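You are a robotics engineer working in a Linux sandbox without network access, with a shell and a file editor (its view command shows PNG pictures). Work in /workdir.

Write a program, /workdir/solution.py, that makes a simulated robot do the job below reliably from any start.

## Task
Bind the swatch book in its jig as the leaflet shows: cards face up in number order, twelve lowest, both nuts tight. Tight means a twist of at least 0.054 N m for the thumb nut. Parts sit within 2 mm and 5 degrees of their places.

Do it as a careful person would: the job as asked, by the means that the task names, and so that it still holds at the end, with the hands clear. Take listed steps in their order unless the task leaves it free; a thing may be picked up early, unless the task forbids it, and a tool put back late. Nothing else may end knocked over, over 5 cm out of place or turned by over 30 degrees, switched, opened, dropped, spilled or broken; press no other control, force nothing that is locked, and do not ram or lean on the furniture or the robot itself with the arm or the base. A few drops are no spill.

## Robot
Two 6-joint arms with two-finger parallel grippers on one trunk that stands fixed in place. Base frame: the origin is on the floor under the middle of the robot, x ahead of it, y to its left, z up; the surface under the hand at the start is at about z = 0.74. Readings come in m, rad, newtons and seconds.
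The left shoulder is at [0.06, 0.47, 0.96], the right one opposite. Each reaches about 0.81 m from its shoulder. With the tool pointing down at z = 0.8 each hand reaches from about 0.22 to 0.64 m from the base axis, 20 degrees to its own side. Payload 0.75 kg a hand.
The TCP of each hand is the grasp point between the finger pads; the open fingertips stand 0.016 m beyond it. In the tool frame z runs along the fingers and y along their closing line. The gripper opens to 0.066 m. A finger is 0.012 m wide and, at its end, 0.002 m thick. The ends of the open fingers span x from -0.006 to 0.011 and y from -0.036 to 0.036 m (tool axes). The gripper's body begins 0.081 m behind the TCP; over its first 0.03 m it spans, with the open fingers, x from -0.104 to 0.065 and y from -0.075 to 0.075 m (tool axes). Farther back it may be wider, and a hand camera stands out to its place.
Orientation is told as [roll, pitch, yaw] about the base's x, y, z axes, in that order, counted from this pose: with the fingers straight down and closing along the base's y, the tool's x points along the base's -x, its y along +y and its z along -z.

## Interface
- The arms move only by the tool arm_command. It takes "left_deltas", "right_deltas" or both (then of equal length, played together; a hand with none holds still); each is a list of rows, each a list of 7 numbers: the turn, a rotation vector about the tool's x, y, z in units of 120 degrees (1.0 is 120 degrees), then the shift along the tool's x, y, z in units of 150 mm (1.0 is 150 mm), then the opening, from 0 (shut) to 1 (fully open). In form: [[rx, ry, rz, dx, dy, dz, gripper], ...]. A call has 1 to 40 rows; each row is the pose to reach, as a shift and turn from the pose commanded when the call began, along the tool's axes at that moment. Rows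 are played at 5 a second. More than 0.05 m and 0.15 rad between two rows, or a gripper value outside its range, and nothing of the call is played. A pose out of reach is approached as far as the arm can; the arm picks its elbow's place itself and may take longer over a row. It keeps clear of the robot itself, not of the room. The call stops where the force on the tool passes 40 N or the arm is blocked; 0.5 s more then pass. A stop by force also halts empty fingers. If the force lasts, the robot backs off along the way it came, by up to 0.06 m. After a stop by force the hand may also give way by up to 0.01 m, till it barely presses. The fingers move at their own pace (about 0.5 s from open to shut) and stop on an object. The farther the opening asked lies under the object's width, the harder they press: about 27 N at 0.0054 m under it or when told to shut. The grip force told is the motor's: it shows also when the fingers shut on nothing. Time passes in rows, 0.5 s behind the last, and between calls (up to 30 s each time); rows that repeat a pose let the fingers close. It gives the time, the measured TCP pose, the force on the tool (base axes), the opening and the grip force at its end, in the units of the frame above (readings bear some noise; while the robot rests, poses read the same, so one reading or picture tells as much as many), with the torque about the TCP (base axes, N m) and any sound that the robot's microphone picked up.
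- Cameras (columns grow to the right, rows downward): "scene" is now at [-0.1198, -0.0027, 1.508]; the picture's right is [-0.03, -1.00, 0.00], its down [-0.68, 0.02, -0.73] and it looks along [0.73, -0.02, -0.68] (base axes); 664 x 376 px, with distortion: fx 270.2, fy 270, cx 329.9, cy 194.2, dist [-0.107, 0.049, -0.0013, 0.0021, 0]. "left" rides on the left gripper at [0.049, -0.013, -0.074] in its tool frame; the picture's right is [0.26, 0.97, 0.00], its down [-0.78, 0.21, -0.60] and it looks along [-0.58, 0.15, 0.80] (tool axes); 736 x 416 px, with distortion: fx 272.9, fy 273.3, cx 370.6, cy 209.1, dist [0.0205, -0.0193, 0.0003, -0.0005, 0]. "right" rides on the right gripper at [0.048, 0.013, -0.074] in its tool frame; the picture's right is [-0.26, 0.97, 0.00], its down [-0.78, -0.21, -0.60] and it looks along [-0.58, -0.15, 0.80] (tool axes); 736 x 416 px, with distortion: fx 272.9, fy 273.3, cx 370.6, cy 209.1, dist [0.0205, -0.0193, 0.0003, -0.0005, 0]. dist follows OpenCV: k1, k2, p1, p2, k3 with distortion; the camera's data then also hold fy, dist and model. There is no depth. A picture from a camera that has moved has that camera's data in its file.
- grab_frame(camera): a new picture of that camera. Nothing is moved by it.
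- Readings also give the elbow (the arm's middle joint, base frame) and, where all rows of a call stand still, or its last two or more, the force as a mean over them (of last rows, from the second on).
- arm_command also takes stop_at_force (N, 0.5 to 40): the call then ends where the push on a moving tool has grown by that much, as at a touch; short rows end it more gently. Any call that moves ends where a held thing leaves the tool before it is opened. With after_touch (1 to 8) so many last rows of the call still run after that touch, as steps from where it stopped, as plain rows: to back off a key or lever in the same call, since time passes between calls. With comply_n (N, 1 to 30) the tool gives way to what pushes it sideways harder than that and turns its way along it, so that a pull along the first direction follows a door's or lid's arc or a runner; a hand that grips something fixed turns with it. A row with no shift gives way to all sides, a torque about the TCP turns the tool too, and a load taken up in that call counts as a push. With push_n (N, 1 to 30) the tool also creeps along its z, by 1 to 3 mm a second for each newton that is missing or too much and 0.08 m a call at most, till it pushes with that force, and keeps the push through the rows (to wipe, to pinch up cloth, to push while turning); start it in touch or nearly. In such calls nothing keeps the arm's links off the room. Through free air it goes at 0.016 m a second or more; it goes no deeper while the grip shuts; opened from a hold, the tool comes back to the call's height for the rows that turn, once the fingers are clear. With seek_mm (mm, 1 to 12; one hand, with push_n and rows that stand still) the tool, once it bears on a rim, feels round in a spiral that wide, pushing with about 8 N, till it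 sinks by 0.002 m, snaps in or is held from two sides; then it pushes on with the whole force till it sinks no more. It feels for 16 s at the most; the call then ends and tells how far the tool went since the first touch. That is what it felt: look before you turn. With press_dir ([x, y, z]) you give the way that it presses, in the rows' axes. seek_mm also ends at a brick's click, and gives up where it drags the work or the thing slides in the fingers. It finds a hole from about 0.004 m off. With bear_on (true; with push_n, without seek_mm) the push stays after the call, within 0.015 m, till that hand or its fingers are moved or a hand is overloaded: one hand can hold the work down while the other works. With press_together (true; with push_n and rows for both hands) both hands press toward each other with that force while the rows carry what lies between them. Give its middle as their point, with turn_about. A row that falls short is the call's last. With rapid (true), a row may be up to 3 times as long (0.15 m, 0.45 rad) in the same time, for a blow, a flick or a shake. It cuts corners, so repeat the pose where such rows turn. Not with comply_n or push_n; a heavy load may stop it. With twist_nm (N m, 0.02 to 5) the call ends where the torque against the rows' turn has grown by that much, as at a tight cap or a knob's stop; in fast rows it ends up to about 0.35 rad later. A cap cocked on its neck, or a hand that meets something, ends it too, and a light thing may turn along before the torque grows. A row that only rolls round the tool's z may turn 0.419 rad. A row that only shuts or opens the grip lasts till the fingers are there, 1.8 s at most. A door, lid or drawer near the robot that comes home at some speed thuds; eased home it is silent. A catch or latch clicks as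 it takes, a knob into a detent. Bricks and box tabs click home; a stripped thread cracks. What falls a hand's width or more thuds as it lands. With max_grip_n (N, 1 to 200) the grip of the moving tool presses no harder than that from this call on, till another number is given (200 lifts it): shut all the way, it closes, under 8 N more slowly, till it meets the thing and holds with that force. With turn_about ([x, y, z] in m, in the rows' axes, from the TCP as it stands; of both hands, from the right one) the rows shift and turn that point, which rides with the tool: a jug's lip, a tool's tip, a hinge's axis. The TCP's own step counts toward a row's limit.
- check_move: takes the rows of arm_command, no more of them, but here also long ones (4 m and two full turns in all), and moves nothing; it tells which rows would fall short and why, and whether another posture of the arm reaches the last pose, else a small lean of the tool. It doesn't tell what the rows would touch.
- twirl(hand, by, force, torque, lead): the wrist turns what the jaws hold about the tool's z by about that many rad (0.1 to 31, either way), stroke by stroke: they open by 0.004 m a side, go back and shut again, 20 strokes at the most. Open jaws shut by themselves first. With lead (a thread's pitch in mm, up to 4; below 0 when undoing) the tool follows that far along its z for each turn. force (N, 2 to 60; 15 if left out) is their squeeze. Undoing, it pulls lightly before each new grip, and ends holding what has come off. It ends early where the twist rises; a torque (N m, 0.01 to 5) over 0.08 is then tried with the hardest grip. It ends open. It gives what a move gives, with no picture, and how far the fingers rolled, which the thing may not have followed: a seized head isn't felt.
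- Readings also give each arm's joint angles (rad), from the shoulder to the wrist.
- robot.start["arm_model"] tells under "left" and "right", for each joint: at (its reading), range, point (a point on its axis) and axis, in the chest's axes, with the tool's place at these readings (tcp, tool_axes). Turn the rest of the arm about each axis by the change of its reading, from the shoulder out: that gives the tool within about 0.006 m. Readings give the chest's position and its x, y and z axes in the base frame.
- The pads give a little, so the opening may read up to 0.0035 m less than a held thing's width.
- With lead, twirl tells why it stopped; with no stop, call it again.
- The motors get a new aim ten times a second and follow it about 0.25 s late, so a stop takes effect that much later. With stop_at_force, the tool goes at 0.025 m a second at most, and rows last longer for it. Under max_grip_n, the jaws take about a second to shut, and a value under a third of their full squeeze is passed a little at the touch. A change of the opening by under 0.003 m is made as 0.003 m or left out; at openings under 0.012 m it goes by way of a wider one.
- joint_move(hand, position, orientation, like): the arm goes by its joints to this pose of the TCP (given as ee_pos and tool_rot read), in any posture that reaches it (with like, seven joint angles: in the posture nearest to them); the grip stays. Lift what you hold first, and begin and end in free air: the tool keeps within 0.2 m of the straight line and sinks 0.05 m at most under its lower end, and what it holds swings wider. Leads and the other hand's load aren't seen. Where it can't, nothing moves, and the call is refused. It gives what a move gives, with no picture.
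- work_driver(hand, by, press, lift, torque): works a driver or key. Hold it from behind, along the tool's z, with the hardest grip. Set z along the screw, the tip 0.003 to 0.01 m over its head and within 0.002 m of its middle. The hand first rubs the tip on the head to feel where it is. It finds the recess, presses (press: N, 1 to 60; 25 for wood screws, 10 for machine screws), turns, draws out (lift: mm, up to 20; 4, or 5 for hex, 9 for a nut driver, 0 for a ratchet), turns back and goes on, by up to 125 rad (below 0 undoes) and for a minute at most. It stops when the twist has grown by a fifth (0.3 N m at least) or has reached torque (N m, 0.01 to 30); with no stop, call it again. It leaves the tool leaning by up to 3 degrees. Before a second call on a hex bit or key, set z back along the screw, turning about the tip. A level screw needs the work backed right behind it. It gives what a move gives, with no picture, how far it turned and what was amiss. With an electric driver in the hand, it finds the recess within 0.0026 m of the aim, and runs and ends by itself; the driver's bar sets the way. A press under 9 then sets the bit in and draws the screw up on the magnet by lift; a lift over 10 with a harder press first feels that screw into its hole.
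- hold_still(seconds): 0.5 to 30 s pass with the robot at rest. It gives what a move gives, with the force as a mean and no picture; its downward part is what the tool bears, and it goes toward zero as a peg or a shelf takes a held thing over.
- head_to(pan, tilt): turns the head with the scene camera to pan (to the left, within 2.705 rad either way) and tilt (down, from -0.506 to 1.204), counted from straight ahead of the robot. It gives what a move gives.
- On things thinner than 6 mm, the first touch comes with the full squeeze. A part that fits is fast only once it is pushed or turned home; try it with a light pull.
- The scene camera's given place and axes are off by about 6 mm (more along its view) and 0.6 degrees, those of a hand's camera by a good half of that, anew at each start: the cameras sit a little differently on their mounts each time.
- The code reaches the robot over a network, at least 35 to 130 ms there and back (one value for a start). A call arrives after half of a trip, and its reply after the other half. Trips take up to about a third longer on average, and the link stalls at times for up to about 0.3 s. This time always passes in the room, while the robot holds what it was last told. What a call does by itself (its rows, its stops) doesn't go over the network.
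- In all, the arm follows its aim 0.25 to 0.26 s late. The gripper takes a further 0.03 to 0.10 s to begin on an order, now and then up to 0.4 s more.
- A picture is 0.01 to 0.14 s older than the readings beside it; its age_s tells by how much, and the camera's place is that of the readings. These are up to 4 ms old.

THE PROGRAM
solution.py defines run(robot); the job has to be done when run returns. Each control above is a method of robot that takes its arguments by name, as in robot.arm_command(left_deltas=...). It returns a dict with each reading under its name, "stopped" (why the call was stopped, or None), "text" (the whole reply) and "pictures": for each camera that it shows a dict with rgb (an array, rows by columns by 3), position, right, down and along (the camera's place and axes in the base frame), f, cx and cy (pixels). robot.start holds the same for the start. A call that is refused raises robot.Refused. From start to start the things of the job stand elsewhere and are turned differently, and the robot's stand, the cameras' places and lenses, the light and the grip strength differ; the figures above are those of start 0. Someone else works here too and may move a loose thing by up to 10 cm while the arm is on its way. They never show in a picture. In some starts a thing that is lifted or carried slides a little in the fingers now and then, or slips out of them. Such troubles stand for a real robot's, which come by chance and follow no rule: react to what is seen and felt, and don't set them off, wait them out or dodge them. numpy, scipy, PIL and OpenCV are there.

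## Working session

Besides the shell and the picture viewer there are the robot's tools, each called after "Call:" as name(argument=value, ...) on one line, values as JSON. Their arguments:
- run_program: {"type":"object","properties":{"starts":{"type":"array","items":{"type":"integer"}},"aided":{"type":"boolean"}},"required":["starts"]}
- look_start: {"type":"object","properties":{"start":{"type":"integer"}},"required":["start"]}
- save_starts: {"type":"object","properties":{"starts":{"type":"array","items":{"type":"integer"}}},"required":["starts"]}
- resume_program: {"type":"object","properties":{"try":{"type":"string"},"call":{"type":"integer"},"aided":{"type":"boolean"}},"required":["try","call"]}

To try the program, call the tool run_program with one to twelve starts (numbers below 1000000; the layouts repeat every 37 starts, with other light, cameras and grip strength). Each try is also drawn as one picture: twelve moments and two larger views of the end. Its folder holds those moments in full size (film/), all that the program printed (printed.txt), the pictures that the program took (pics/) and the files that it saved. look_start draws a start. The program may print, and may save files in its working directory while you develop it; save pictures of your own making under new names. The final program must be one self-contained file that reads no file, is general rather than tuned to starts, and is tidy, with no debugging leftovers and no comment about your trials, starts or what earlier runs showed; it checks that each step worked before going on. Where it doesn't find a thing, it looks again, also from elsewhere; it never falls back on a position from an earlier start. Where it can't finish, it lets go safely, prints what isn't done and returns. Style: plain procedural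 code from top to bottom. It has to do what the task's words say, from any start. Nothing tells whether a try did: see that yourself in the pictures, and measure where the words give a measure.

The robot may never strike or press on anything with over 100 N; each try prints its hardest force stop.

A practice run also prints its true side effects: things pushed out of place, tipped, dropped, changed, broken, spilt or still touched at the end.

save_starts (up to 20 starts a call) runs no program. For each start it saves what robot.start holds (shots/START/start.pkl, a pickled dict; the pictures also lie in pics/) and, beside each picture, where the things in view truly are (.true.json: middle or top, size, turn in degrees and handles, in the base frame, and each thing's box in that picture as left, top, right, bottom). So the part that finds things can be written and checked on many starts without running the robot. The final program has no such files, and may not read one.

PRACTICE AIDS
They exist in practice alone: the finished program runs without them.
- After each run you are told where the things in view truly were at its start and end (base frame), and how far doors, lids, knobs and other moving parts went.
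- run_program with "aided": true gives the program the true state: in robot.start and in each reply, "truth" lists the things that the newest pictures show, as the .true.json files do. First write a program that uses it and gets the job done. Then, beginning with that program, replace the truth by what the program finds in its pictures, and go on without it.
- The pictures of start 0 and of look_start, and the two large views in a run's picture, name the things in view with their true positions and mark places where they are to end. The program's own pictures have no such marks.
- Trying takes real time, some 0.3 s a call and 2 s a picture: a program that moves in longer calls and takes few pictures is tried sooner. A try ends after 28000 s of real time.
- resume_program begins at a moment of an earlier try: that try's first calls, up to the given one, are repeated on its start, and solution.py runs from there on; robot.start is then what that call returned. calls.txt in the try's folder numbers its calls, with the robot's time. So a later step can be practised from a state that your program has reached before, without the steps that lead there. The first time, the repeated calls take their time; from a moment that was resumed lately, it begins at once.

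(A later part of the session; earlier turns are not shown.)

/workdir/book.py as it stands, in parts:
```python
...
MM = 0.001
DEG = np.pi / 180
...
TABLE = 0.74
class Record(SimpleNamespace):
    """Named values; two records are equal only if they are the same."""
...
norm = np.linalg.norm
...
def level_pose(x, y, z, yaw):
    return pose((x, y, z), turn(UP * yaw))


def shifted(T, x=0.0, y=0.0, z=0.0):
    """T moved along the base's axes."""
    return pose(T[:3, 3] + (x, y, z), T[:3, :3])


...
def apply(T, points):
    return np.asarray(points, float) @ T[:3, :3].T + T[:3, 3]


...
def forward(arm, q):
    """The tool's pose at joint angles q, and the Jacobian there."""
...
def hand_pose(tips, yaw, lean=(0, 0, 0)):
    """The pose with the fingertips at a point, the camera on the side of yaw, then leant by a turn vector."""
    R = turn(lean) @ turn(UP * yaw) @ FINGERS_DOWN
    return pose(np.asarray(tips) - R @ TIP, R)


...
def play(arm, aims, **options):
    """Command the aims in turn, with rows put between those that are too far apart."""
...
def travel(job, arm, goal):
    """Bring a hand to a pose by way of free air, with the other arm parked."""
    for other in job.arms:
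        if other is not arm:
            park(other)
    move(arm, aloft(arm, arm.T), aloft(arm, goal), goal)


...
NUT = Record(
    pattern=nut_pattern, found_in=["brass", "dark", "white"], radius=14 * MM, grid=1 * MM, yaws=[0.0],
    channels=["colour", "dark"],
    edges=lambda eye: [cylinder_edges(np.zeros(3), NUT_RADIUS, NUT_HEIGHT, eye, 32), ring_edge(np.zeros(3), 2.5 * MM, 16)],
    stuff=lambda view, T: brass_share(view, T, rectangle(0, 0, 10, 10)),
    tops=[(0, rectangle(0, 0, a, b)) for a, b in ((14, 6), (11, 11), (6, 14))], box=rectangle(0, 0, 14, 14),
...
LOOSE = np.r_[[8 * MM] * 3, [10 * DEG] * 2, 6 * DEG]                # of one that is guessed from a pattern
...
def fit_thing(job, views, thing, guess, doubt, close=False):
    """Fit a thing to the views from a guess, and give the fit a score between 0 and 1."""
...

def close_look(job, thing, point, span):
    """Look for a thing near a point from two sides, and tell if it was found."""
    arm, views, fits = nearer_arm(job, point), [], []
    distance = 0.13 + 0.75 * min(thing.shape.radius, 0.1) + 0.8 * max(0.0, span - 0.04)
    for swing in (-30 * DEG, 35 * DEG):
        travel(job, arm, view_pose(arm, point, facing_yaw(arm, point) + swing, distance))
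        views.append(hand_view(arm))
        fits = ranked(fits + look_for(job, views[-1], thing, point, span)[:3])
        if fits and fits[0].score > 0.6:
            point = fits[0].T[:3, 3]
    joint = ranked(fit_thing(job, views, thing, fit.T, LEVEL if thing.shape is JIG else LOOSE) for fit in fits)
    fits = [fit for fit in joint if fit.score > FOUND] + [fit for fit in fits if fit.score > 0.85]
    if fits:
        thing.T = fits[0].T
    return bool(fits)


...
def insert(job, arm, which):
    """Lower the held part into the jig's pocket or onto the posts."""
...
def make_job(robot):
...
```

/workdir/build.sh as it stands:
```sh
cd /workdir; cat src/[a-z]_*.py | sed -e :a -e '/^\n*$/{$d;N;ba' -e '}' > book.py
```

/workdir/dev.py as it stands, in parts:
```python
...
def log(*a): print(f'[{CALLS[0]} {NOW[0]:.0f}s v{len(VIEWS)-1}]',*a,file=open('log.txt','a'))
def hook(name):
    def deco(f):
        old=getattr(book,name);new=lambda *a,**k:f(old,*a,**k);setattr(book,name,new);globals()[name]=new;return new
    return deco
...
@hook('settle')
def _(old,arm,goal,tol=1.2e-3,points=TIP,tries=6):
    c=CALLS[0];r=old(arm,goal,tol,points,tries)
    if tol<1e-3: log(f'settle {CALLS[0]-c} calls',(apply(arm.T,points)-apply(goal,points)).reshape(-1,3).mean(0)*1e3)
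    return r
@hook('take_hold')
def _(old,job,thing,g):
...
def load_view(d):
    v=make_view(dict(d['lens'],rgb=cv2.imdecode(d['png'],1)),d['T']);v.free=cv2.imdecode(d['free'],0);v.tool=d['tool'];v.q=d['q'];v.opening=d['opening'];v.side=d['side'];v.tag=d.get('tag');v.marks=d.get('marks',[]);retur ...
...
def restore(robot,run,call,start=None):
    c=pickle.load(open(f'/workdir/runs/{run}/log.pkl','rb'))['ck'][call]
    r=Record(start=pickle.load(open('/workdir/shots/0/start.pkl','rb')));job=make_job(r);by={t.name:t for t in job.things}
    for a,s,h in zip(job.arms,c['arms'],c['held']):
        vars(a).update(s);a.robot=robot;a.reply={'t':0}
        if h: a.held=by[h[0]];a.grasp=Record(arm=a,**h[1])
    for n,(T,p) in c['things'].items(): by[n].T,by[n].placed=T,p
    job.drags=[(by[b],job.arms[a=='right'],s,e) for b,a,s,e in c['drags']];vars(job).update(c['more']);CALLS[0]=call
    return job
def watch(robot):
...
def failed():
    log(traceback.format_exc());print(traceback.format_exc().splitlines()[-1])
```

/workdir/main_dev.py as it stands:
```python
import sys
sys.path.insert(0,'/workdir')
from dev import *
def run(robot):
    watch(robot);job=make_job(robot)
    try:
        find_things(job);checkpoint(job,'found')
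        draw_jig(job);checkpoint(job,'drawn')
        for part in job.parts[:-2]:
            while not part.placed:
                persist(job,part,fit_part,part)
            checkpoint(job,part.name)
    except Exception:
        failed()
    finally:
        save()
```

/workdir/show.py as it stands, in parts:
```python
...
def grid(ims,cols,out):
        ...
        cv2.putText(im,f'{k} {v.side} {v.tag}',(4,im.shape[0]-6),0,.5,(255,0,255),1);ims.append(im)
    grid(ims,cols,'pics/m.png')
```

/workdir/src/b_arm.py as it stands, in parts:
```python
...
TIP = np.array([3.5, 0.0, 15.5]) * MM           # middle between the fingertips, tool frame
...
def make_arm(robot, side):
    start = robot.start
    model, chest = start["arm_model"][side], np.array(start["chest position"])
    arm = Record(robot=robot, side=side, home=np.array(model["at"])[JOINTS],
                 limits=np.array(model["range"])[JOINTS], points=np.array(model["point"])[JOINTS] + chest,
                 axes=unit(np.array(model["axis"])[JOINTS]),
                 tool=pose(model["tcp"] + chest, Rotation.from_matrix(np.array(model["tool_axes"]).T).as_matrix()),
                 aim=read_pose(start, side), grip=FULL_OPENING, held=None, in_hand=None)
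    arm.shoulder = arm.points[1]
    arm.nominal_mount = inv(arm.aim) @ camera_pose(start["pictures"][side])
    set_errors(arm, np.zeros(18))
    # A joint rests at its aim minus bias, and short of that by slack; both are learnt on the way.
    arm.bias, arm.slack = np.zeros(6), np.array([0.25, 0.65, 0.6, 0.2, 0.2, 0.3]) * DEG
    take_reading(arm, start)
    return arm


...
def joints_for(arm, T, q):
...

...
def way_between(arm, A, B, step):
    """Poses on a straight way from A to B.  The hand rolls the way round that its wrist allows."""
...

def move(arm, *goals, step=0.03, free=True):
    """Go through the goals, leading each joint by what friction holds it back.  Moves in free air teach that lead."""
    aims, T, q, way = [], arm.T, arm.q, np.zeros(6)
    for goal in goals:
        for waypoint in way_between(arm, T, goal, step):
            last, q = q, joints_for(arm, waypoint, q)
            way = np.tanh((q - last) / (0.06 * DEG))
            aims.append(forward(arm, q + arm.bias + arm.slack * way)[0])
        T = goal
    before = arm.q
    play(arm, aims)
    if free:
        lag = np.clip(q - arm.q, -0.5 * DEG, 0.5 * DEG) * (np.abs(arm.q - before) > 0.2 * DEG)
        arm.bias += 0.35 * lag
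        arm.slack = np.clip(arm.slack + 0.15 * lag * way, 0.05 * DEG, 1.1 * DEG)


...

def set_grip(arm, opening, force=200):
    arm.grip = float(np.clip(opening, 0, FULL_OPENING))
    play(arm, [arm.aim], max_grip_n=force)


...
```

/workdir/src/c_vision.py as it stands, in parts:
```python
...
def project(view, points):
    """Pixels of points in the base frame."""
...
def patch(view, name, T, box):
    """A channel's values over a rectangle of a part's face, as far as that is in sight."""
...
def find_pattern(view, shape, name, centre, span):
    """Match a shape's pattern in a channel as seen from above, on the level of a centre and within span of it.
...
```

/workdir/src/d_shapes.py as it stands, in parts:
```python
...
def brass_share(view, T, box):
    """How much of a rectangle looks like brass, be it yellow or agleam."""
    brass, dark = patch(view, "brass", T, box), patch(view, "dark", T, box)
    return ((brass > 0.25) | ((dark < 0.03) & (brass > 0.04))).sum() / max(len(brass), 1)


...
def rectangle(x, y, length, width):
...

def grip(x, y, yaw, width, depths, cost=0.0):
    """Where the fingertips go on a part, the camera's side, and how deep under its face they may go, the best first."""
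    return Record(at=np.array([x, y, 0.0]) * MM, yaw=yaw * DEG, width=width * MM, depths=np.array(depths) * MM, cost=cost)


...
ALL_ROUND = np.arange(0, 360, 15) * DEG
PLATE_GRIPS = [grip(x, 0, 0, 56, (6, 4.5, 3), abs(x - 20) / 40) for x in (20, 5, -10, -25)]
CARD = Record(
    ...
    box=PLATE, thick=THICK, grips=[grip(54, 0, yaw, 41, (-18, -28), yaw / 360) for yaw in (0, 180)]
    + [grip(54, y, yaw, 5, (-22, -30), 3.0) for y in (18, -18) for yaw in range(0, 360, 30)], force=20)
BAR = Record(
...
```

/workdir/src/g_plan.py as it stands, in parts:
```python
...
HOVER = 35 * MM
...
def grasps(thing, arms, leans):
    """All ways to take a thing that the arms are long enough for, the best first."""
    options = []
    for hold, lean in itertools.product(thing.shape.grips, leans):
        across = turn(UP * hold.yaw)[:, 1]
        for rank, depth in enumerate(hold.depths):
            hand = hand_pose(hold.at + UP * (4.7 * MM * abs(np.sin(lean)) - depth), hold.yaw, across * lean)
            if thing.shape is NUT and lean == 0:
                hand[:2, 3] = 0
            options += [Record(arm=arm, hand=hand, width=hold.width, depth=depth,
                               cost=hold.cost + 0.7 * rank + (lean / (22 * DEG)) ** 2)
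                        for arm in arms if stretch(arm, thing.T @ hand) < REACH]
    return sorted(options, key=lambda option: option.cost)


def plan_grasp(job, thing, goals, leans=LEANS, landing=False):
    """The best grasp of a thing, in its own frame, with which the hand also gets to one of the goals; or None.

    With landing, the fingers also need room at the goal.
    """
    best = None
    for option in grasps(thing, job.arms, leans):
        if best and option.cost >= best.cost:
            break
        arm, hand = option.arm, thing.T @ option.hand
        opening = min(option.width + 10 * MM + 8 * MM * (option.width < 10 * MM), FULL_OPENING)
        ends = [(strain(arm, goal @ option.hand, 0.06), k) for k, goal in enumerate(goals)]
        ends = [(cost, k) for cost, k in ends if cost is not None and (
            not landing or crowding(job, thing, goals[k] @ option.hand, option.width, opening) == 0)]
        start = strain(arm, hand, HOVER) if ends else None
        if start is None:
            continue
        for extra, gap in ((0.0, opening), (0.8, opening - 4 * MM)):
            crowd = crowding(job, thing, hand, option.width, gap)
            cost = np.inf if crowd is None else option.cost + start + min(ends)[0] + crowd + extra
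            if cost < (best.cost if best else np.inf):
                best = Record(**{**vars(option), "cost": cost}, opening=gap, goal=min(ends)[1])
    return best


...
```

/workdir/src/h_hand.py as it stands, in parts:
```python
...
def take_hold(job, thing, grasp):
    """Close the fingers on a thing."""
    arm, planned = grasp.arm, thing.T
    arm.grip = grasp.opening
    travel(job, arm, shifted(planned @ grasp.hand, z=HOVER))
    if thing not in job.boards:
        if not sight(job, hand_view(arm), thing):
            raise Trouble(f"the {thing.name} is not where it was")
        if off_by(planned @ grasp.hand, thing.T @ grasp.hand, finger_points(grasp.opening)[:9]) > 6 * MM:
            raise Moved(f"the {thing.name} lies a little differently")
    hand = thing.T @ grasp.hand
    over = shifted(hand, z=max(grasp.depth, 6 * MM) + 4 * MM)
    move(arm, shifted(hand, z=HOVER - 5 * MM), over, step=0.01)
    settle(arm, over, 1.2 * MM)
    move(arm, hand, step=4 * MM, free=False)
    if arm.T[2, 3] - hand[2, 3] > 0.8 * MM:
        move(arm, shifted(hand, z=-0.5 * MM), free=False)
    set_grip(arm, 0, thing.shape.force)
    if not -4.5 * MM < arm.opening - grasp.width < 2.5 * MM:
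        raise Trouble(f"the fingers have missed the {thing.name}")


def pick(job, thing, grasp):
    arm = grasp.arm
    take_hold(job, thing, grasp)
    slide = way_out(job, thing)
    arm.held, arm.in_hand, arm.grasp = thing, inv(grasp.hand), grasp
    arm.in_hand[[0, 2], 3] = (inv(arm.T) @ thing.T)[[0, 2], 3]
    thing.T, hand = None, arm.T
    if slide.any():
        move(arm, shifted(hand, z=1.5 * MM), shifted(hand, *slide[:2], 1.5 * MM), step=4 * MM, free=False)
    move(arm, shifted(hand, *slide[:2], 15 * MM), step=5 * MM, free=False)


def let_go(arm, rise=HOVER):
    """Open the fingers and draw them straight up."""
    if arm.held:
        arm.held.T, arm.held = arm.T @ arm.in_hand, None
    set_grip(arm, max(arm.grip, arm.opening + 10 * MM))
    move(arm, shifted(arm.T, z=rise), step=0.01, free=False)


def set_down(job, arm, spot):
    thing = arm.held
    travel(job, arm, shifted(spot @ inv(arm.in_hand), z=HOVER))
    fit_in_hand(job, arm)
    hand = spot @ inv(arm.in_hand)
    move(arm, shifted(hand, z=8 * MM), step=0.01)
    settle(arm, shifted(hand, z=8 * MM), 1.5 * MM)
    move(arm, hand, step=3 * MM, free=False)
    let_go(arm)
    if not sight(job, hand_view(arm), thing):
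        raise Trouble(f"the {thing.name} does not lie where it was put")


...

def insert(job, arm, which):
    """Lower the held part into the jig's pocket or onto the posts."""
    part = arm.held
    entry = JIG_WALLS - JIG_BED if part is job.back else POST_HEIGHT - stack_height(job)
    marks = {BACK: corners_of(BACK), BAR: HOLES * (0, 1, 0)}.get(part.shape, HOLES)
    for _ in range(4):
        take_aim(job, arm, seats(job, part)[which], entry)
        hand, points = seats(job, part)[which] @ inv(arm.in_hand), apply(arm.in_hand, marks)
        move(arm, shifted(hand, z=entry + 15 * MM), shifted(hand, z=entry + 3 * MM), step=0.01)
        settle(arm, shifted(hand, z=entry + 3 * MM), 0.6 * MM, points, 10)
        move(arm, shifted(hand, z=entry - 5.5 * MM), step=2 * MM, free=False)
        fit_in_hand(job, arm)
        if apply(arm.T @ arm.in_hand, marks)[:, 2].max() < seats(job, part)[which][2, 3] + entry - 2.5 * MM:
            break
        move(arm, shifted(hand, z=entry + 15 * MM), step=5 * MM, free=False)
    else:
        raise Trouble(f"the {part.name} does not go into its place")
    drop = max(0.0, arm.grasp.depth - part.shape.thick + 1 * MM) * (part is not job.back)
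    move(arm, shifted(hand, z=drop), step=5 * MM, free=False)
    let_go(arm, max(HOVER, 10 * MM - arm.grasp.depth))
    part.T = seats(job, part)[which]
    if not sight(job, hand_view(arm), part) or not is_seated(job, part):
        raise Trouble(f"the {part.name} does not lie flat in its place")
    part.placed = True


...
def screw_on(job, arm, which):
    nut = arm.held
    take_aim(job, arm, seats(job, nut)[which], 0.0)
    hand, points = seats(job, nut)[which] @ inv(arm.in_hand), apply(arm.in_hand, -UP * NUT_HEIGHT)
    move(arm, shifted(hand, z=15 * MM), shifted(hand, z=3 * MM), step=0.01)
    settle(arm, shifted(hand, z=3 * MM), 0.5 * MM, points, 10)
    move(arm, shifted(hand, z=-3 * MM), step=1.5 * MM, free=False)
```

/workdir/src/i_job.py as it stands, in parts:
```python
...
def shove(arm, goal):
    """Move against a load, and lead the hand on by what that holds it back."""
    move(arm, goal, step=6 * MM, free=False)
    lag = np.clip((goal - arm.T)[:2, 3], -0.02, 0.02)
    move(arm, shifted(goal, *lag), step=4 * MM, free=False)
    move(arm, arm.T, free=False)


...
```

```bash
cd /workdir; python - <<'E'
import sys;sys.path.insert(0,'/workdir')
from dev import *
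D=pickle.load(open('runs/012_start27/log.pkl','rb'))['D']
q0=D[0][3];print(np.degrees(q0))
for side,k,qa,q,e in D:
    if side=='left': print(k.ljust(6),'aim',np.degrees(qa-q0),'q',np.degrees(q-q0),'lag',np.degrees(qa-q)) if (k[0]!='j' or k in('j1','j0')) else 0
c=pickle.load(open('runs/011_start27/log.pkl','rb'))['ck'][104]
for a in c['arms']: print(np.degrees(a['bias']),np.degrees(a['slack']))
E
```

```text
[ 46.18  35.36  72.15   5.16  68.3  -43.01]
arrive aim [ 0.05 -0.04  0.42  0.13 -0.34 -0.42] q [0. 0. 0. 0. 0. 0.] lag [ 0.05 -0.04  0.42  0.13 -0.34 -0.42]
j1     aim [ 0.05  0.16  0.42  0.13 -0.34 -0.42] q [-0.02  0.02 -0.03  0.05 -0.19 -0.16] lag [ 0.07  0.14  0.45  0.08 -0.15 -0.26]
j1     aim [ 0.05  0.36  0.42  0.13 -0.34 -0.42] q [-0.01  0.16 -0.01 -0.11 -0.09 -0.09] lag [ 0.06  0.21  0.43  0.24 -0.24 -0.33]
j1     aim [ 0.05  0.56  0.42  0.13 -0.34 -0.42] q [ 0.02  0.3   0.04 -0.15 -0.16 -0.07] lag [ 0.03  0.27  0.39  0.28 -0.18 -0.35]
j1     aim [ 0.05  0.76  0.42  0.13 -0.34 -0.42] q [-0.02  0.55  0.07  0.05 -0.03 -0.19] lag [ 0.07  0.22  0.36  0.08 -0.31 -0.22]
j1     aim [ 0.05  0.36  0.42  0.13 -0.34 -0.42] q [-0.02  0.58  0.02  0.06  0.14 -0.2 ] lag [ 0.07 -0.21  0.4   0.07 -0.48 -0.22]
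j1     aim [ 0.05  0.16  0.42  0.13 -0.34 -0.42] q [-0.02  0.55  0.12  0.05 -0.09 -0.21] lag [ 0.07 -0.39  0.31  0.07 -0.25 -0.21]
j1     aim [ 0.05 -0.04  0.42  0.13 -0.34 -0.42] q [-0.01  0.61 -0.03 -0.03  0.24 -0.15] lag [ 0.06 -0.65  0.45  0.16 -0.58 -0.27]
j1     aim [ 0.05 -0.24  0.42  0.13 -0.34 -0.42] q [-0.02  0.55  0.07  0.05 -0.05 -0.19] lag [ 0.07 -0.79  0.35  0.08 -0.29 -0.22]
j1     aim [ 0.05 -0.44  0.42  0.13 -0.34 -0.42] q [ 0.    0.56  0.03  0.02  0.27 -0.16] lag [ 0.05 -0.99  0.39  0.11 -0.61 -0.26]
j1     aim [ 0.05 -0.64  0.42  0.13 -0.34 -0.42] q [-0.    0.56 -0.06  0.03 -0.33 -0.17] lag [ 0.05 -1.19  0.48  0.1  -0.01 -0.25]
arrive aim [ 0.77 -0.42  1.07  0.19 -0.59  0.19] q [ 0.69 -0.08  0.64  0.02 -0.41  0.64] lag [ 0.07 -0.34  0.44  0.17 -0.18 -0.45]
j0     aim [ 0.97 -0.42  1.07  0.19 -0.59  0.19] q [ 0.78 -0.06  0.58  0.02 -0.38  0.61] lag [ 0.19 -0.36  0.49  0.17 -0.22 -0.42]
j0     aim [ 1.17 -0.42  1.07  0.19 -0.59  0.19] q [ 0.87 -0.06  0.57  0.15 -0.34  0.66] lag [ 0.29 -0.36  0.5   0.04 -0.26 -0.47]
j0     aim [ 1.37 -0.42  1.07  0.19 -0.59  0.19] q [ 0.95 -0.08  0.61  0.23 -0.44  0.59] lag [ 0.41 -0.35  0.47 -0.05 -0.16 -0.4 ]
j0     aim [ 1.57 -0.42  1.07  0.19 -0.59  0.19] q [ 1.21 -0.09  0.63  0.22 -0.07  0.45] lag [ 0.36 -0.33  0.44 -0.03 -0.52 -0.26]
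j0     aim [ 1.17 -0.42  1.07  0.19 -0.59  0.19] q [ 1.18 -0.11  0.69  0.23 -0.4   0.13] lag [-0.02 -0.31  0.39 -0.04 -0.2   0.06]
j0     aim [ 0.97 -0.42  1.07  0.19 -0.59  0.19] q [ 1.13 -0.11  0.68  0.26 -0.45  0.18] lag [-0.16 -0.31  0.39 -0.08 -0.15  0.01]
j0     aim [ 0.77 -0.42  1.07  0.19 -0.59  0.19] q [ 0.95 -0.06  0.61  0.36 -0.35  0.13] lag [-0.18 -0.37  0.46 -0.17 -0.25  0.05]
j0     aim [ 0.57 -0.42  1.07  0.19 -0.59  0.19] q [ 0.82 -0.03  0.6  -0.02 -0.13  0.16] lag [-0.26 -0.39  0.48  0.21 -0.46  0.03]
j0     aim [ 0.37 -0.42  1.07  0.19 -0.59  0.19] q [ 0.76 -0.07  0.63 -0.02 -0.13  0.21] lag [-0.39 -0.35  0.45  0.21 -0.47 -0.02]
j0     aim [ 0.17 -0.42  1.07  0.19 -0.59  0.19] q [ 0.23 -0.06  0.62  0.29  0.07  0.02] lag [-0.06 -0.36  0.46 -0.11 -0.66  0.17]
arrive aim [-0.58 -0.83  1.43  0.34 -0.56 -1.22] q [-0.81 -0.47  0.37  0.33  0.17 -1.03] lag [ 0.22 -0.35  1.05  0.02 -0.74 -0.19]
down   aim [-0.4  -0.44  2.26  0.33 -1.86 -0.67] q [-0.77 -0.45  1.5   0.31 -1.34 -0.98] lag [ 0.37  0.02  0.75  0.02 -0.52  0.31]
down   aim [-0.46  0.16  2.79  0.38 -3.04 -0.93] q [-0.74 -0.17  2.17  0.33 -2.71 -0.99] lag [ 0.29  0.33  0.62  0.04 -0.33  0.07]
down   aim [-0.45  1.22  3.82  0.48 -5.05 -1.22] q [-0.75  0.95  2.93  0.4  -4.6  -0.96] lag [ 0.31  0.27  0.89  0.08 -0.45 -0.26]
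arrive aim [-0.19 -0.74  1.69  0.32 -0.75 -0.71] q [-0.37 -0.38  1.15  0.19 -0.46 -0.44] lag [ 0.18 -0.36  0.53  0.13 -0.29 -0.27]
down   aim [-0.13 -0.39  2.13  0.45 -1.75 -0.72] q [-0.38 -0.37  1.21  0.27 -1.01 -0.5 ] lag [ 0.25 -0.02  0.92  0.18 -0.74 -0.23]
down   aim [-0.15  0.18  2.74  0.37 -2.93 -0.7 ] q [-0.38  0.07  1.77  0.21 -2.27 -0.51] lag [ 0.23  0.11  0.97  0.16 -0.66 -0.2 ]
down   aim [-0.14  1.25  3.71  0.52 -4.94 -1.  ] q [-0.36  0.82  3.18  0.31 -4.8  -0.89] lag [ 0.22  0.42  0.53  0.21 -0.13 -0.12]
arrive aim [-0.33 -1.16  2.21  0.34 -0.83 -0.88] q [-0.47 -0.56  1.25  0.28 -0.46 -0.57] lag [ 0.14 -0.6   0.96  0.06 -0.37 -0.3 ]
down   aim [-0.29 -1.11  2.95  0.37 -1.98 -0.84] q [-0.47 -0.52  1.68  0.34 -1.04 -0.64] lag [ 0.18 -0.59  1.27  0.03 -0.94 -0.19]
down   aim [-0.3  -0.31  3.56  0.36 -3.16 -0.87] q [-0.44 -0.41  2.55  0.31 -2.64 -0.57] lag [ 0.14  0.1   1.01  0.05 -0.52 -0.3 ]
down   aim [-0.33  0.77  4.51  0.49 -5.17 -1.21] q [-0.43  0.58  3.77  0.46 -4.88 -0.94] lag [ 0.1   0.19  0.74  0.03 -0.29 -0.26]
arrive aim [ 0.15  0.53 -0.89  0.26  0.65 -0.31] q [-0.01  1.23 -1.8   0.15  1.19 -0.23] lag [ 0.16 -0.7   0.91  0.12 -0.54 -0.08]
down   aim [ 0.29  0.5  -0.17  0.43 -0.65  0.28] q [ 0.    1.21 -1.23  0.17 -0.08 -0.  ] lag [ 0.29 -0.71  1.06  0.27 -0.57  0.28]
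down   aim [ 0.22  1.33  0.46  0.39 -1.82 -0.23] q [ 0.03  1.33 -0.63  0.21 -1.25  0.06] lag [ 0.19  0.    1.08  0.18 -0.57 -0.29]
down   aim [ 0.2   2.37  1.44  0.47 -3.83 -0.53] q [ 0.01  2.05  0.95  0.3  -3.78 -0.2 ] lag [ 0.19  0.32  0.49  0.17 -0.04 -0.33]
[ 0.06 -0.35  0.48 -0.28 -0.41  0.19] [0.24 0.24 0.69 0.19 0.38 0.32]
[-0.07  0.05 -0.07 -0.64 -0.11  0.2 ] [0.09 0.52 0.56 0.1  0.32 0.31]
```

```bash
cd /workdir; cat > solution.py <<'E'
import sys
sys.path.insert(0,'/workdir')
from dev import *
def run(robot):
    watch(robot);job=restore(robot,'011_start27',104)
    try:
        arm=job.arms[0]
        hand=shifted(job.jig.T,z=.11)@hand_pose((.02,0,0),0,(0,5*DEG,0))
        travel(job,arm,hand)
        q0=arm.q;qa=q0+np.array([0,-.4,.35,0,-.3,0])*DEG
        def go(name,seq,n=8,**o):
            R=[]
            for k in range(n):
                play(arm,[forward(arm,qa+np.array(d)*DEG)[0] for d in seq],**o);R.append(np.degrees(arm.q-q0))
            R=np.array(R);log(name,'mean',R.mean(0),'sd',R.std(0),'j5',R[:,4])
        Z=[0]*6;e=np.eye(6)
        go('same',[Z])
        go('j2 wiggle',[.3*e[1],Z])
        go('j2 wiggle+3',[.3*e[1],Z,Z,Z,Z])
        go('j2 slow',[.3*e[1]*k for k in(.33,.66,1,.8,.6,.4,.2,0)])
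        go('j5 from+',[1.5*e[4],1.5*e[4],e[4],.5*e[4],Z])
        go('j5 from-',[-1.5*e[4],-1.5*e[4],-e[4],-.5*e[4],Z])
        go('j5 from- slow',[-k*e[4] for k in(1.5,1.5,1.2,.9,.6,.4,.2,.1,0)])
        go('j6 only',[2*e[5],Z])
        go('j2 sweep',[k*e[1] for k in(-2,-2,-2,-1.5,-1,-.5,0,.25,.5,.75,1)])
        go('j2 fast',[k*e[1] for k in(-2,-2,-2,-2,1)])
        go('j3 sweep',[k*e[2] for k in(-2,-2,-2,-1.5,-1,-.5,0,.25,.5,.75,1)])
        go('j3 fast',[k*e[2] for k in(-2,-2,-2,-2,1)])
        go('j1 sweep',[k*e[0] for k in(-2,-2,-2,-1.5,-1,-.5,0,.25,.5,.75,1)])
        log(arm.reply['text'])
    except Exception:
        failed()
E
```

```text
(no output)
```

Call:
resume_program(try="011_start27", call=104)

```text
start 27: the program ran to its end; ended at 392 s after 105 calls; force stops 0; side effects: none; picture: runs/013_start27/film.png
truly, at the start (base frame, m): binding jig middle [0.435, 0.06, 0.757], turned -90.0 degrees; back cover middle [0.56, -0.378, 0.77], turned 173.0 degrees; lemon yellow swatch card middle [0.474, 0.285, 0.755], turned -87.0 degrees; ochre swatch card middle [0.395, -0.127, 0.755], turned -92.0 degrees; orange swatch card middle [0.302, 0.426, 0.755], turned -87.0 degrees; scarlet swatch card middle [0.556, 0.29, 0.755], turned -87.0 degrees; rose swatch card middle [0.47, -0.28, 0.755], turned -92.0 degrees; violet swatch card middle [0.384, 0.43, 0.755], turned -87.0 degrees; ultramarine swatch card middle [0.388, -0.276, 0.755], turned -92.0 degrees; turquoise swatch card middle [0.466, 0.435, 0.755], turned -87.0 degrees; sap green swatch card middle [0.311, 0.276, 0.755], turned -87.0 degrees; burnt sienna swatch card middle [0.477, -0.13, 0.755], turned -92.0 degrees; slate grey swatch card middle [0.548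, 0.439, 0.755], turned -87.0 degrees; lamp black swatch card middle [0.393, 0.28, 0.755], turned -87.0 degrees; front cover middle [0.559, -0.134, 0.755], turned -92.0 degrees; spine bar middle [0.281, 0.1, 0.742], turned -161.0 degrees
truly, at the end (base frame, m): binding jig middle [0.41, 0.065, 0.757], turned -88.0 degrees; back cover middle [0.56, -0.378, 0.77], turned 173.0 degrees; lemon yellow swatch card middle [0.474, 0.285, 0.755], turned -87.0 degrees; ochre swatch card middle [0.395, -0.127, 0.755], turned -92.0 degrees; orange swatch card middle [0.302, 0.426, 0.755], turned -87.0 degrees; scarlet swatch card middle [0.556, 0.29, 0.755], turned -87.0 degrees; rose swatch card middle [0.47, -0.28, 0.755], turned -92.0 degrees; violet swatch card middle [0.384, 0.43, 0.755], turned -87.0 degrees; ultramarine swatch card middle [0.388, -0.276, 0.755], turned -92.0 degrees; turquoise swatch card middle [0.466, 0.435, 0.755], turned -87.0 degrees; sap green swatch card middle [0.311, 0.276, 0.755], turned -87.0 degrees; burnt sienna swatch card middle [0.477, -0.13, 0.755], turned -92.0 degrees; slate grey swatch card middle [0.548, 0.439, 0.755], turned -87.0 degrees; lamp black swatch card middle [0.393, 0.28, 0.755], turned -87.0 degrees; front cover middle [0.559, -0.134, 0.755], turned -92.0 degrees; spine bar middle [0.281, 0.1, 0.742], turned -161.0 degrees
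```

```bash
cd /workdir; cat runs/013*/log.txt | cut -c1-250
```

```text
[113 203s v-1] same mean [-0.01 -0.02 -0.   -0.01 -0.14 -0.01] sd [0.   0.01 0.01 0.   0.01 0.  ] j5 [-0.14 -0.14 -0.14 -0.14 -0.15 -0.15 -0.15 -0.15]
[121 211s v-1] j2 wiggle mean [ 0.02 -0.01 -0.08 -0.1   0.09  0.06] sd [0.01 0.02 0.03 0.03 0.07 0.02] j5 [ 0.15  0.15  0.18  0.19  0.03  0.02 -0.    0.04]
[129 224s v-1] j2 wiggle+3 mean [ 0.02 -0.02  0.05 -0.16 -0.04  0.05] sd [0.01 0.01 0.03 0.03 0.08 0.03] j5 [ 0.04 -0.05 -0.05 -0.04  0.09  0.   -0.14 -0.16]
[137 242s v-1] j2 slow mean [ 0.06  0.01 -0.14 -0.15  0.4   0.08] sd [0.01 0.04 0.08 0.03 0.04 0.03] j5 [0.44 0.35 0.37 0.37 0.37 0.41 0.49 0.42]
[145 256s v-1] j5 from+ mean [ 0.02  0.12 -0.23 -0.02  0.27  0.02] sd [0.03 0.04 0.04 0.08 0.15 0.04] j5 [0.38 0.29 0.27 0.59 0.15 0.07 0.23 0.22]
[153 269s v-1] j5 from- mean [-0.    0.09 -0.14 -0.08 -0.16  0.04] sd [0.01 0.04 0.2  0.08 0.23 0.06] j5 [-0.16 -0.15 -0.13  0.04 -0.12  0.17 -0.29 -0.65]
[161 289s v-1] j5 from- slow mean [-0.    0.01  0.11 -0.02 -0.18  0.09] sd [0.01 0.03 0.12 0.07 0.19 0.03] j5 [-0.32 -0.27 -0.21  0.12  0.03 -0.44 -0.05 -0.34]
[169 297s v-1] j6 only mean [-0.03 -0.01  0.07 -0.   -0.05  0.63] sd [0.02 0.03 0.09 0.08 0.13 0.07] j5 [ 0.03 -0.22  0.03 -0.31  0.02 -0.01  0.1  -0.02]
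[177 320s v-1] j2 sweep mean [-0.02  0.37  0.1  -0.01 -0.1   0.13] sd [0.01 0.12 0.13 0.11 0.18 0.03] j5 [ 0.03  0.1   0.12 -0.38 -0.08 -0.36 -0.12 -0.13]
[185 333s v-1] j2 fast mean [-0.03  0.38 -0.16 -0.03  0.14  0.12] sd [0.02 0.19 0.12 0.05 0.2  0.05] j5 [-0.11  0.26  0.15  0.41 -0.24  0.26  0.26  0.09]
[193 356s v-1] j3 sweep mean [-0.02  0.43  0.71 -0.08 -0.1   0.11] sd [0.01 0.08 0.19 0.07 0.17 0.04] j5 [ 0.21 -0.28  0.12 -0.17 -0.21 -0.21 -0.02 -0.25]
[201 369s v-1] j3 fast mean [-0.03  0.26  0.57  0.    0.02  0.07] sd [0.01 0.05 0.26 0.06 0.19 0.04] j5 [ 0.09  0.2  -0.33  0.11  0.1  -0.27  0.07  0.2 ]
[209 392s v-1] j1 sweep mean [ 0.71  0.16  0.03 -0.07  0.03  0.19] sd [0.05 0.04 0.14 0.09 0.18 0.06] j5 [ 0.1  -0.08 -0.01  0.34  0.18  0.03 -0.3  -0.02]
[209 392s v-1] t: 392.1
left_ee_pos: [0.4003, 0.0798, 0.873]
left_tool_rot: [-0.033, -0.091, -1.527]
left_force: [-0.2, 1.4, -1.7]
left_ft_torque: [-0.05, 0.0, 0.04]
left_opening: 0.0577
left_gripper_force: 0.1
left_joint angles: [0.82, 0.627, 0.0, 1.272, 0.091, 1.197, -0.74]
left_elbow: [0.2131, 0.306, 1.168]
right_ee_pos: [0.3014, -0.464, 0.9685]
right_tool_rot: [0.091, 0.002, -0.112]
right_force: [0.5, -0.3, -0.6]
right_ft_torque: [0.03, -0.03, 0.01]
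right_opening: 0.066
right_gripper_force: 0.1
right_joint angles: [-0.049, -0.342, 0.0, 2.236, 0.094, 1.246, 0.031]
right_elbow: [0.016, -0.4681, 1.2629]
left joints allow a turn about the tool's z of: [2.269, -3.665]
chest position: [-0.0, -0.0002, 0.96]
chest axes: [[1.0, 0.0, 0.0], [0.0, 1.0, 0.0], [0.0, 0.0, 1.0]]
head pan, tilt: [0.223, 0.965]
```

```bash
cd /workdir; python - <<'E'
s=open('src/b_arm.py').read()
a=s.index('def move(arm');b=s.index('def set_grip')
s=s[:a]+'''def joint_way(arm, goals, step):
    """Joint angles along straight ways through the goals."""
    way, T = [arm.q], arm.T
    for goal in goals:
        for waypoint in way_between(arm, T, goal, step):
            way.append(joints_for(arm, waypoint, way[-1]))
        T = goal
    return way[1:]


def move(arm, *goals, step=0.03):
    """Go briskly through the goals.  The hand ends some millimetres off."""
    play(arm, [forward(arm, q + arm.bias)[0] for q in joint_way(arm, goals, step)])


def creep(arm, goal, step=2.5 * MM, free=True):
    """Go slowly to a goal, leading each joint by what friction holds it back.  Moves in free air teach that lead."""
    way = joint_way(arm, [goal], step)
    sense = np.tanh((way[-1] - arm.q) / (0.07 * DEG))
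    play(arm, [forward(arm, q + arm.bias + arm.slack * sense)[0] for q in way])
    if free:
        lag = np.clip(way[-1] - arm.q, -0.6 * DEG, 0.6 * DEG)
        arm.bias = np.clip(arm.bias + 0.28 * lag, -1.5 * DEG, 1.5 * DEG)
        arm.slack = np.clip(arm.slack + 0.22 * lag * sense, 0.1 * DEG, 1.3 * DEG)


def off_by(goal, T, points=TIP, weights=1.0):
    """How far points of something at T are from where the goal has them."""
    return norm((apply(goal, points) - apply(T, points)) * weights, axis=-1).max()


def settle(arm, goal, tolerance=1.5 * MM, points=TIP, tries=6):
    """Creep until the readings have the hand at the goal; the height counts for less."""
    for _ in range(tries):
        creep(arm, goal)
        if off_by(goal, arm.T, points, (1, 1, 0.4)) < tolerance:
            return


def lower(arm, goal, step=2.5 * MM):
    """Creep down to a goal at which the hand may touch something, and press a little if it falls short."""
    creep(arm, goal, step, free=False)
    short = arm.T[2, 3] - goal[2, 3]
    if short > 0.7 * MM:
        creep(arm, shifted(goal, z=-min(short, 2.5 * MM)), free=False)


'''+s[b:]
s=s.replace('''    arm.bias, arm.slack = np.zeros(6), np.array([0.25, 0.65, 0.6, 0.2, 0.2, 0.3]) * DEG
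''','''    arm.bias, arm.slack = np.array([[0, -0.4, 0.3, 0, -0.2, 0], [0.3, 0.7, 0.55, 0.2, 0.25, 0.3]]) * DEG
''')
open('src/b_arm.py','w').write(s)
E
sh build.sh; cat > t9.py <<'E'
from show import *
run=sys.argv[1];P=np.array(eval(sys.argv[2]))
L=pickle.load(open(f'runs/{run}/log.pkl','rb'))
r=Record(start=pickle.load(open('/workdir/shots/4/start.pkl','rb')));job=make_job(r)
ims=[]
for k,d in enumerate(L['views']):
    if d['tag'] not in('search','close_look'): continue
    v=load_view(d);u=project(v,P).round().astype(int)
    if not(10<u[0]<726 and 5<u[1]<406 and v.free[u[1],u[0]]) or norm(v.T[:3,3]-P)>.4: continue
    ranks=[]
    for ch in NUT.found_in:
        g=find_pattern(v,NUT,ch,(*P[:2],TABLE+.013),.2);ranks.append(next((i for i,T in enumerate(g) if norm(T[:2,3]-P[:2])<.008),None))
    f=fit_thing(job,[v],job.nuts[0],level_pose(*P,0),LOOSE)
    print(k,d['tag'],f'{norm(v.T[:3,3]-P):.2f}',ranks,f'{f.score:.2f} {f.support:.2f} stuff {NUT.stuff(v,f.T):.2f}',np.median(patch(v,'brass',f.T,rectangle(0,0,10,10))))
    ims.append(cv2.resize(cv2.copyMakeBorder(v.rgb.astype(np.uint8),25,25,25,25,0)[u[1]:u[1]+50,u[0]:u[0]+50],None,fx=4,fy=4,interpolation=cv2.INTER_CUBIC))
grid(ims,7,'pics/m.png')
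E
python t9.py 011_start4 '(.2934,-.1024,.756)'
```

```text
37 search 0.25 [15, None, 0] 0.06 0.92 stuff 0.05 0.04999577
59 search 0.39 [0, 0, None] 0.70 0.84 stuff 0.62 0.2773388
61 search 0.25 [0, None, 12] 0.13 0.89 stuff 0.11 0.14350817
69 search 0.31 [0, 2, None] 0.86 0.86 stuff 0.98 0.33829582
```

View /workdir/pics/m.png

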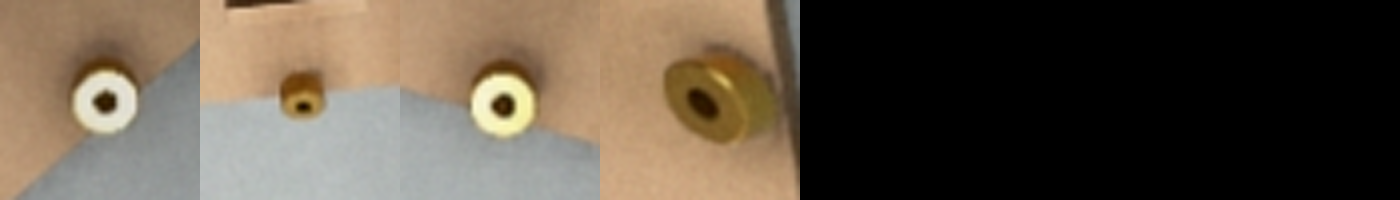

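```bash
cd /workdir; python - <<'E'
s=open('src/d_shapes.py').read()
s=s.replace("((dark < 0.03) & (brass > 0.04))","((dark < 0.2) & (brass > -0.02))")
s=s.replace('''def grip(x, y, yaw, width, depths, cost=0.0):
    """Where the fingertips go on a part, the camera's side, and how deep under its face they may go, the best first."""
    return Record(at=np.array([x, y, 0.0]) * MM, yaw=yaw * DEG, width=width * MM, depths=np.array(depths) * MM, cost=cost)
''','''def grip(x, y, yaw, width, depths, cost=0.0, firm=True):
    """Where the fingertips go on a part, the camera's side, and how deep under its face they may go, the best first.

    Only a firm grip serves to put the part into the book.
    """
    return Record(at=np.array([x, y, 0.0]) * MM, yaw=yaw * DEG, width=width * MM, depths=np.array(depths) * MM, cost=cost,
                  firm=firm)
''')
s=s.replace("(-22, -30), 3.0)","(-22, -30), 2.0, False)")
s=s.replace("abs(x - 20) / 40) for x in (20, 5, -10, -25)]","abs(x - 25) / 40) for x in (25, 10, -5, -25)]")
open('src/d_shapes.py','w').write(s)
s=open('src/g_plan.py').read()
s=s.replace("width=hold.width, depth=depth,","width=hold.width, depth=depth, firm=hold.firm,")
s=s.replace('''            break
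        arm, hand = option.arm, thing.T @ option.hand
''','''            break
        if not (landing or option.firm):
            continue
        arm, hand = option.arm, thing.T @ option.hand
''').replace("With landing, the fingers also need room at the goal.","With landing, the thing is only set down at the goal, where the fingers need room too.")
open('src/g_plan.py','w').write(s)
s=open('src/h_hand.py').read()
s=s.replace('''    over = shifted(hand, z=max(grasp.depth, 6 * MM) + 4 * MM)
    move(arm, shifted(hand, z=HOVER - 5 * MM), over, step=0.01)
    settle(arm, over, 1.2 * MM)
    move(arm, hand, step=4 * MM, free=False)
    if arm.T[2, 3] - hand[2, 3] > 0.8 * MM:
        move(arm, shifted(hand, z=-0.5 * MM), free=False)
''','''    creep(arm, shifted(hand, z=HOVER - 12 * MM), 5 * MM)
    settle(arm, shifted(hand, z=max(grasp.depth, 6 * MM) + 5 * MM))
    lower(arm, hand)
''')
s=s.replace('''        move(arm, shifted(hand, z=1.5 * MM), shifted(hand, *slide[:2], 1.5 * MM), step=4 * MM, free=False)
    move(arm, shifted(hand, *slide[:2], 15 * MM), step=5 * MM, free=False)
''','''        creep(arm, shifted(hand, *slide[:2], 1 * MM), free=False)
    creep(arm, shifted(hand, *slide[:2], 15 * MM), 5 * MM, free=False)
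''')
s=s.replace("    move(arm, shifted(arm.T, z=rise), step=0.01, free=False)","    creep(arm, shifted(arm.T, z=rise), 8 * MM, free=False)")
s=s.replace('''    move(arm, shifted(hand, z=8 * MM), step=0.01)
    settle(arm, shifted(hand, z=8 * MM), 1.5 * MM)
    move(arm, hand, step=3 * MM, free=False)
''','''    creep(arm, shifted(hand, z=20 * MM), 5 * MM)
    settle(arm, shifted(hand, z=8 * MM), 2 * MM)
    lower(arm, hand)
''')
s=s.replace('''        move(arm, shifted(hand, z=entry + 15 * MM), shifted(hand, z=entry + 3 * MM), step=0.01)
        settle(arm, shifted(hand, z=entry + 3 * MM), 0.6 * MM, points, 10)
        move(arm, shifted(hand, z=entry - 5.5 * MM), step=2 * MM, free=False)
''','''        line_up(arm, shifted(hand, z=entry), points, 1.2 * MM if part is job.back else 0.7 * MM)
        lower(arm, shifted(hand, z=entry - 5.5 * MM), 1.2 * MM)
''').replace("        move(arm, shifted(hand, z=entry + 15 * MM), step=5 * MM, free=False)","        creep(arm, shifted(hand, z=entry + 15 * MM), 5 * MM, free=False)")
s=s.replace("    move(arm, shifted(hand, z=drop), step=5 * MM, free=False)","    lower(arm, shifted(hand, z=drop), 4 * MM)")
s=s.replace('''    move(arm, shifted(hand, z=15 * MM), shifted(hand, z=3 * MM), step=0.01)
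    settle(arm, shifted(hand, z=3 * MM), 0.5 * MM, points, 10)
    move(arm, shifted(hand, z=-3 * MM), step=1.5 * MM, free=False)
''','''    line_up(arm, hand, points, 0.6 * MM)
    lower(arm, shifted(hand, z=-3 * MM), 1.2 * MM)
''')
s=s.replace('''def insert(job''','''def line_up(arm, hand, points, tolerance):
    """Come down to just over a pose, with some points of the held part exactly over their places."""
    move(arm, shifted(hand, z=22 * MM), step=0.015)
    creep(arm, shifted(hand, z=13 * MM))
    creep(arm, shifted(hand, z=7 * MM))
    settle(arm, shifted(hand, z=3 * MM), tolerance, points, 10)


def insert(job''')
open('src/h_hand.py','w').write(s)
s=open('src/i_job.py').read()
s=s.replace('''    move(arm, goal, step=6 * MM, free=False)
    lag = np.clip((goal - arm.T)[:2, 3], -0.02, 0.02)
    move(arm, shifted(goal, *lag), step=4 * MM, free=False)
    move(arm, arm.T, free=False)
''','''    creep(arm, goal, 6 * MM, free=False)
    lag = np.clip((goal - arm.T)[:2, 3], -0.02, 0.02)
    creep(arm, shifted(goal, *lag), 4 * MM, free=False)
    move(arm, arm.T)
''')
open('src/i_job.py','w').write(s)
s=open('dev.py').read()
s=s.replace("if tol<1e-3: log(","if tol<1.3e-3: log(").replace("def _(old,arm,goal,tol=1.2e-3","def _(old,arm,goal,tol=1.5e-3")
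s=s.replace("@hook('take_hold')","""@hook('lower')
def _(old,arm,goal,*a):
    c=CALLS[0];old(arm,goal,*a)
    if arm.held: log(f'lower {CALLS[0]-c}',(apply(arm.T,TIP)-apply(goal,TIP))*1e3)
@hook('take_hold')""")
open('dev.py','w').write(s)
E
cp main_dev.py solution.py; sh build.sh
```

```text
(no output)
```

Call:
run_program(starts=[27,4], aided=true)

```text
start 27: the program ran to its end; ended at 210 s after 115 calls; force stops 0; side effects: swatch back is still touched; swatch back does not stay where it was left; picture: runs/014_start27/film.png
truly, at the start (base frame, m): binding jig middle [0.435, 0.06, 0.757], turned -90.0 degrees; back cover middle [0.56, -0.378, 0.77], turned 173.0 degrees; lemon yellow swatch card middle [0.474, 0.285, 0.755], turned -87.0 degrees; ochre swatch card middle [0.395, -0.127, 0.755], turned -92.0 degrees; orange swatch card middle [0.302, 0.426, 0.755], turned -87.0 degrees; scarlet swatch card middle [0.556, 0.29, 0.755], turned -87.0 degrees; rose swatch card middle [0.47, -0.28, 0.755], turned -92.0 degrees; violet swatch card middle [0.384, 0.43, 0.755], turned -87.0 degrees; ultramarine swatch card middle [0.388, -0.276, 0.755], turned -92.0 degrees; turquoise swatch card middle [0.466, 0.435, 0.755], turned -87.0 degrees; sap green swatch card middle [0.311, 0.276, 0.755], turned -87.0 degrees; burnt sienna swatch card middle [0.477, -0.13, 0.755], turned -92.0 degrees; slate grey swatch card middle [0.548, 0.439, 0.755], turned -87.0 degrees; lamp black swatch card middle [0.393, 0.28, 0.755], turned -87.0 degrees; front cover middle [0.559, -0.134, 0.755], turned -92.0 degrees; spine bar middle [0.281, 0.1, 0.742], turned -161.0 degrees
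truly, at the end (base frame, m): binding jig middle [0.408, 0.064, 0.757], turned -89.0 degrees; back cover middle [0.361, 0.065, 0.833], turned -87.0 degrees; lemon yellow swatch card middle [0.474, 0.285, 0.755], turned -87.0 degrees; ochre swatch card middle [0.395, -0.127, 0.755], turned -92.0 degrees; orange swatch card middle [0.302, 0.426, 0.755], turned -87.0 degrees; scarlet swatch card middle [0.556, 0.29, 0.755], turned -87.0 degrees; rose swatch card middle [0.47, -0.28, 0.755], turned -92.0 degrees; violet swatch card middle [0.384, 0.43, 0.755], turned -87.0 degrees; ultramarine swatch card middle [0.388, -0.276, 0.755], turned -92.0 degrees; turquoise swatch card middle [0.466, 0.435, 0.755], turned -87.0 degrees; sap green swatch card middle [0.311, 0.276, 0.755], turned -87.0 degrees; burnt sienna swatch card middle [0.477, -0.13, 0.755], turned -92.0 degrees; slate grey swatch card middle [0.548, 0.439, 0.755], turned -87.0 degrees; lamp black swatch card middle [0.393, 0.28, 0.755], turned -87.0 degrees; front cover middle [0.559, -0.134, 0.755], turned -92.0 degrees; spine bar middle [0.281, 0.1, 0.742], turned -161.0 degrees
the jig is not where it was; trying again
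book.Trouble: the jig is not where it was

start 4: the program ran to its end; ended at 206 s after 110 calls; force stops 0; side effects: swatch back is still touched; picture: runs/014_start4/film.png
truly, at the start (base frame, m): binding jig middle [0.435, 0.01, 0.757], turned -90.0 degrees; back cover middle [0.497, -0.42, 0.771], turned -172.0 degrees; lemon yellow swatch card middle [0.466, 0.203, 0.755], turned -93.0 degrees; ochre swatch card middle [0.368, -0.172, 0.755], turned -92.0 degrees; orange swatch card middle [0.309, 0.361, 0.755], turned -93.0 degrees; scarlet swatch card middle [0.547, 0.199, 0.755], turned -93.0 degrees; rose swatch card middle [0.443, -0.324, 0.755], turned -92.0 degrees; violet swatch card middle [0.391, 0.357, 0.755], turned -93.0 degrees; ultramarine swatch card middle [0.362, -0.322, 0.755], turned -92.0 degrees; turquoise swatch card middle [0.473, 0.353, 0.755], turned -93.0 degrees; sap green swatch card middle [0.302, 0.211, 0.755], turned -93.0 degrees; burnt sienna swatch card middle [0.45, -0.176, 0.755], turned -92.0 degrees; slate grey swatch card middle [0.555, 0.349, 0.755], turned -93.0 degrees; lamp black swatch card middle [0.384, 0.207, 0.755], turned -93.0 degrees; front cover middle [0.532, -0.179, 0.755], turned -92.0 degrees; spine bar middle [0.616, -0.299, 0.742], turned 38.0 degrees
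truly, at the end (base frame, m): binding jig middle [0.435, 0.01, 0.757], turned -90.0 degrees; back cover middle [0.505, -0.436, 0.77], turned -170.0 degrees; lemon yellow swatch card middle [0.466, 0.203, 0.755], turned -93.0 degrees; ochre swatch card middle [0.368, -0.171, 0.755], turned -92.0 degrees; orange swatch card middle [0.309, 0.361, 0.755], turned -93.0 degrees; scarlet swatch card middle [0.547, 0.199, 0.755], turned -93.0 degrees; rose swatch card middle [0.444, -0.322, 0.755], turned -92.0 degrees; violet swatch card middle [0.391, 0.357, 0.755], turned -93.0 degrees; ultramarine swatch card middle [0.362, -0.321, 0.755], turned -92.0 degrees; turquoise swatch card middle [0.473, 0.353, 0.755], turned -93.0 degrees; sap green swatch card middle [0.302, 0.211, 0.755], turned -93.0 degrees; burnt sienna swatch card middle [0.45, -0.174, 0.755], turned -92.0 degrees; slate grey swatch card middle [0.555, 0.349, 0.755], turned -93.0 degrees; lamp black swatch card middle [0.384, 0.207, 0.755], turned -93.0 degrees; front cover middle [0.532, -0.177, 0.755], turned -92.0 degrees; spine bar middle [0.616, -0.299, 0.742], turned 38.0 degrees
the fingers have missed the back cover; trying again
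book.Trouble: the fingers have missed the back cover
```

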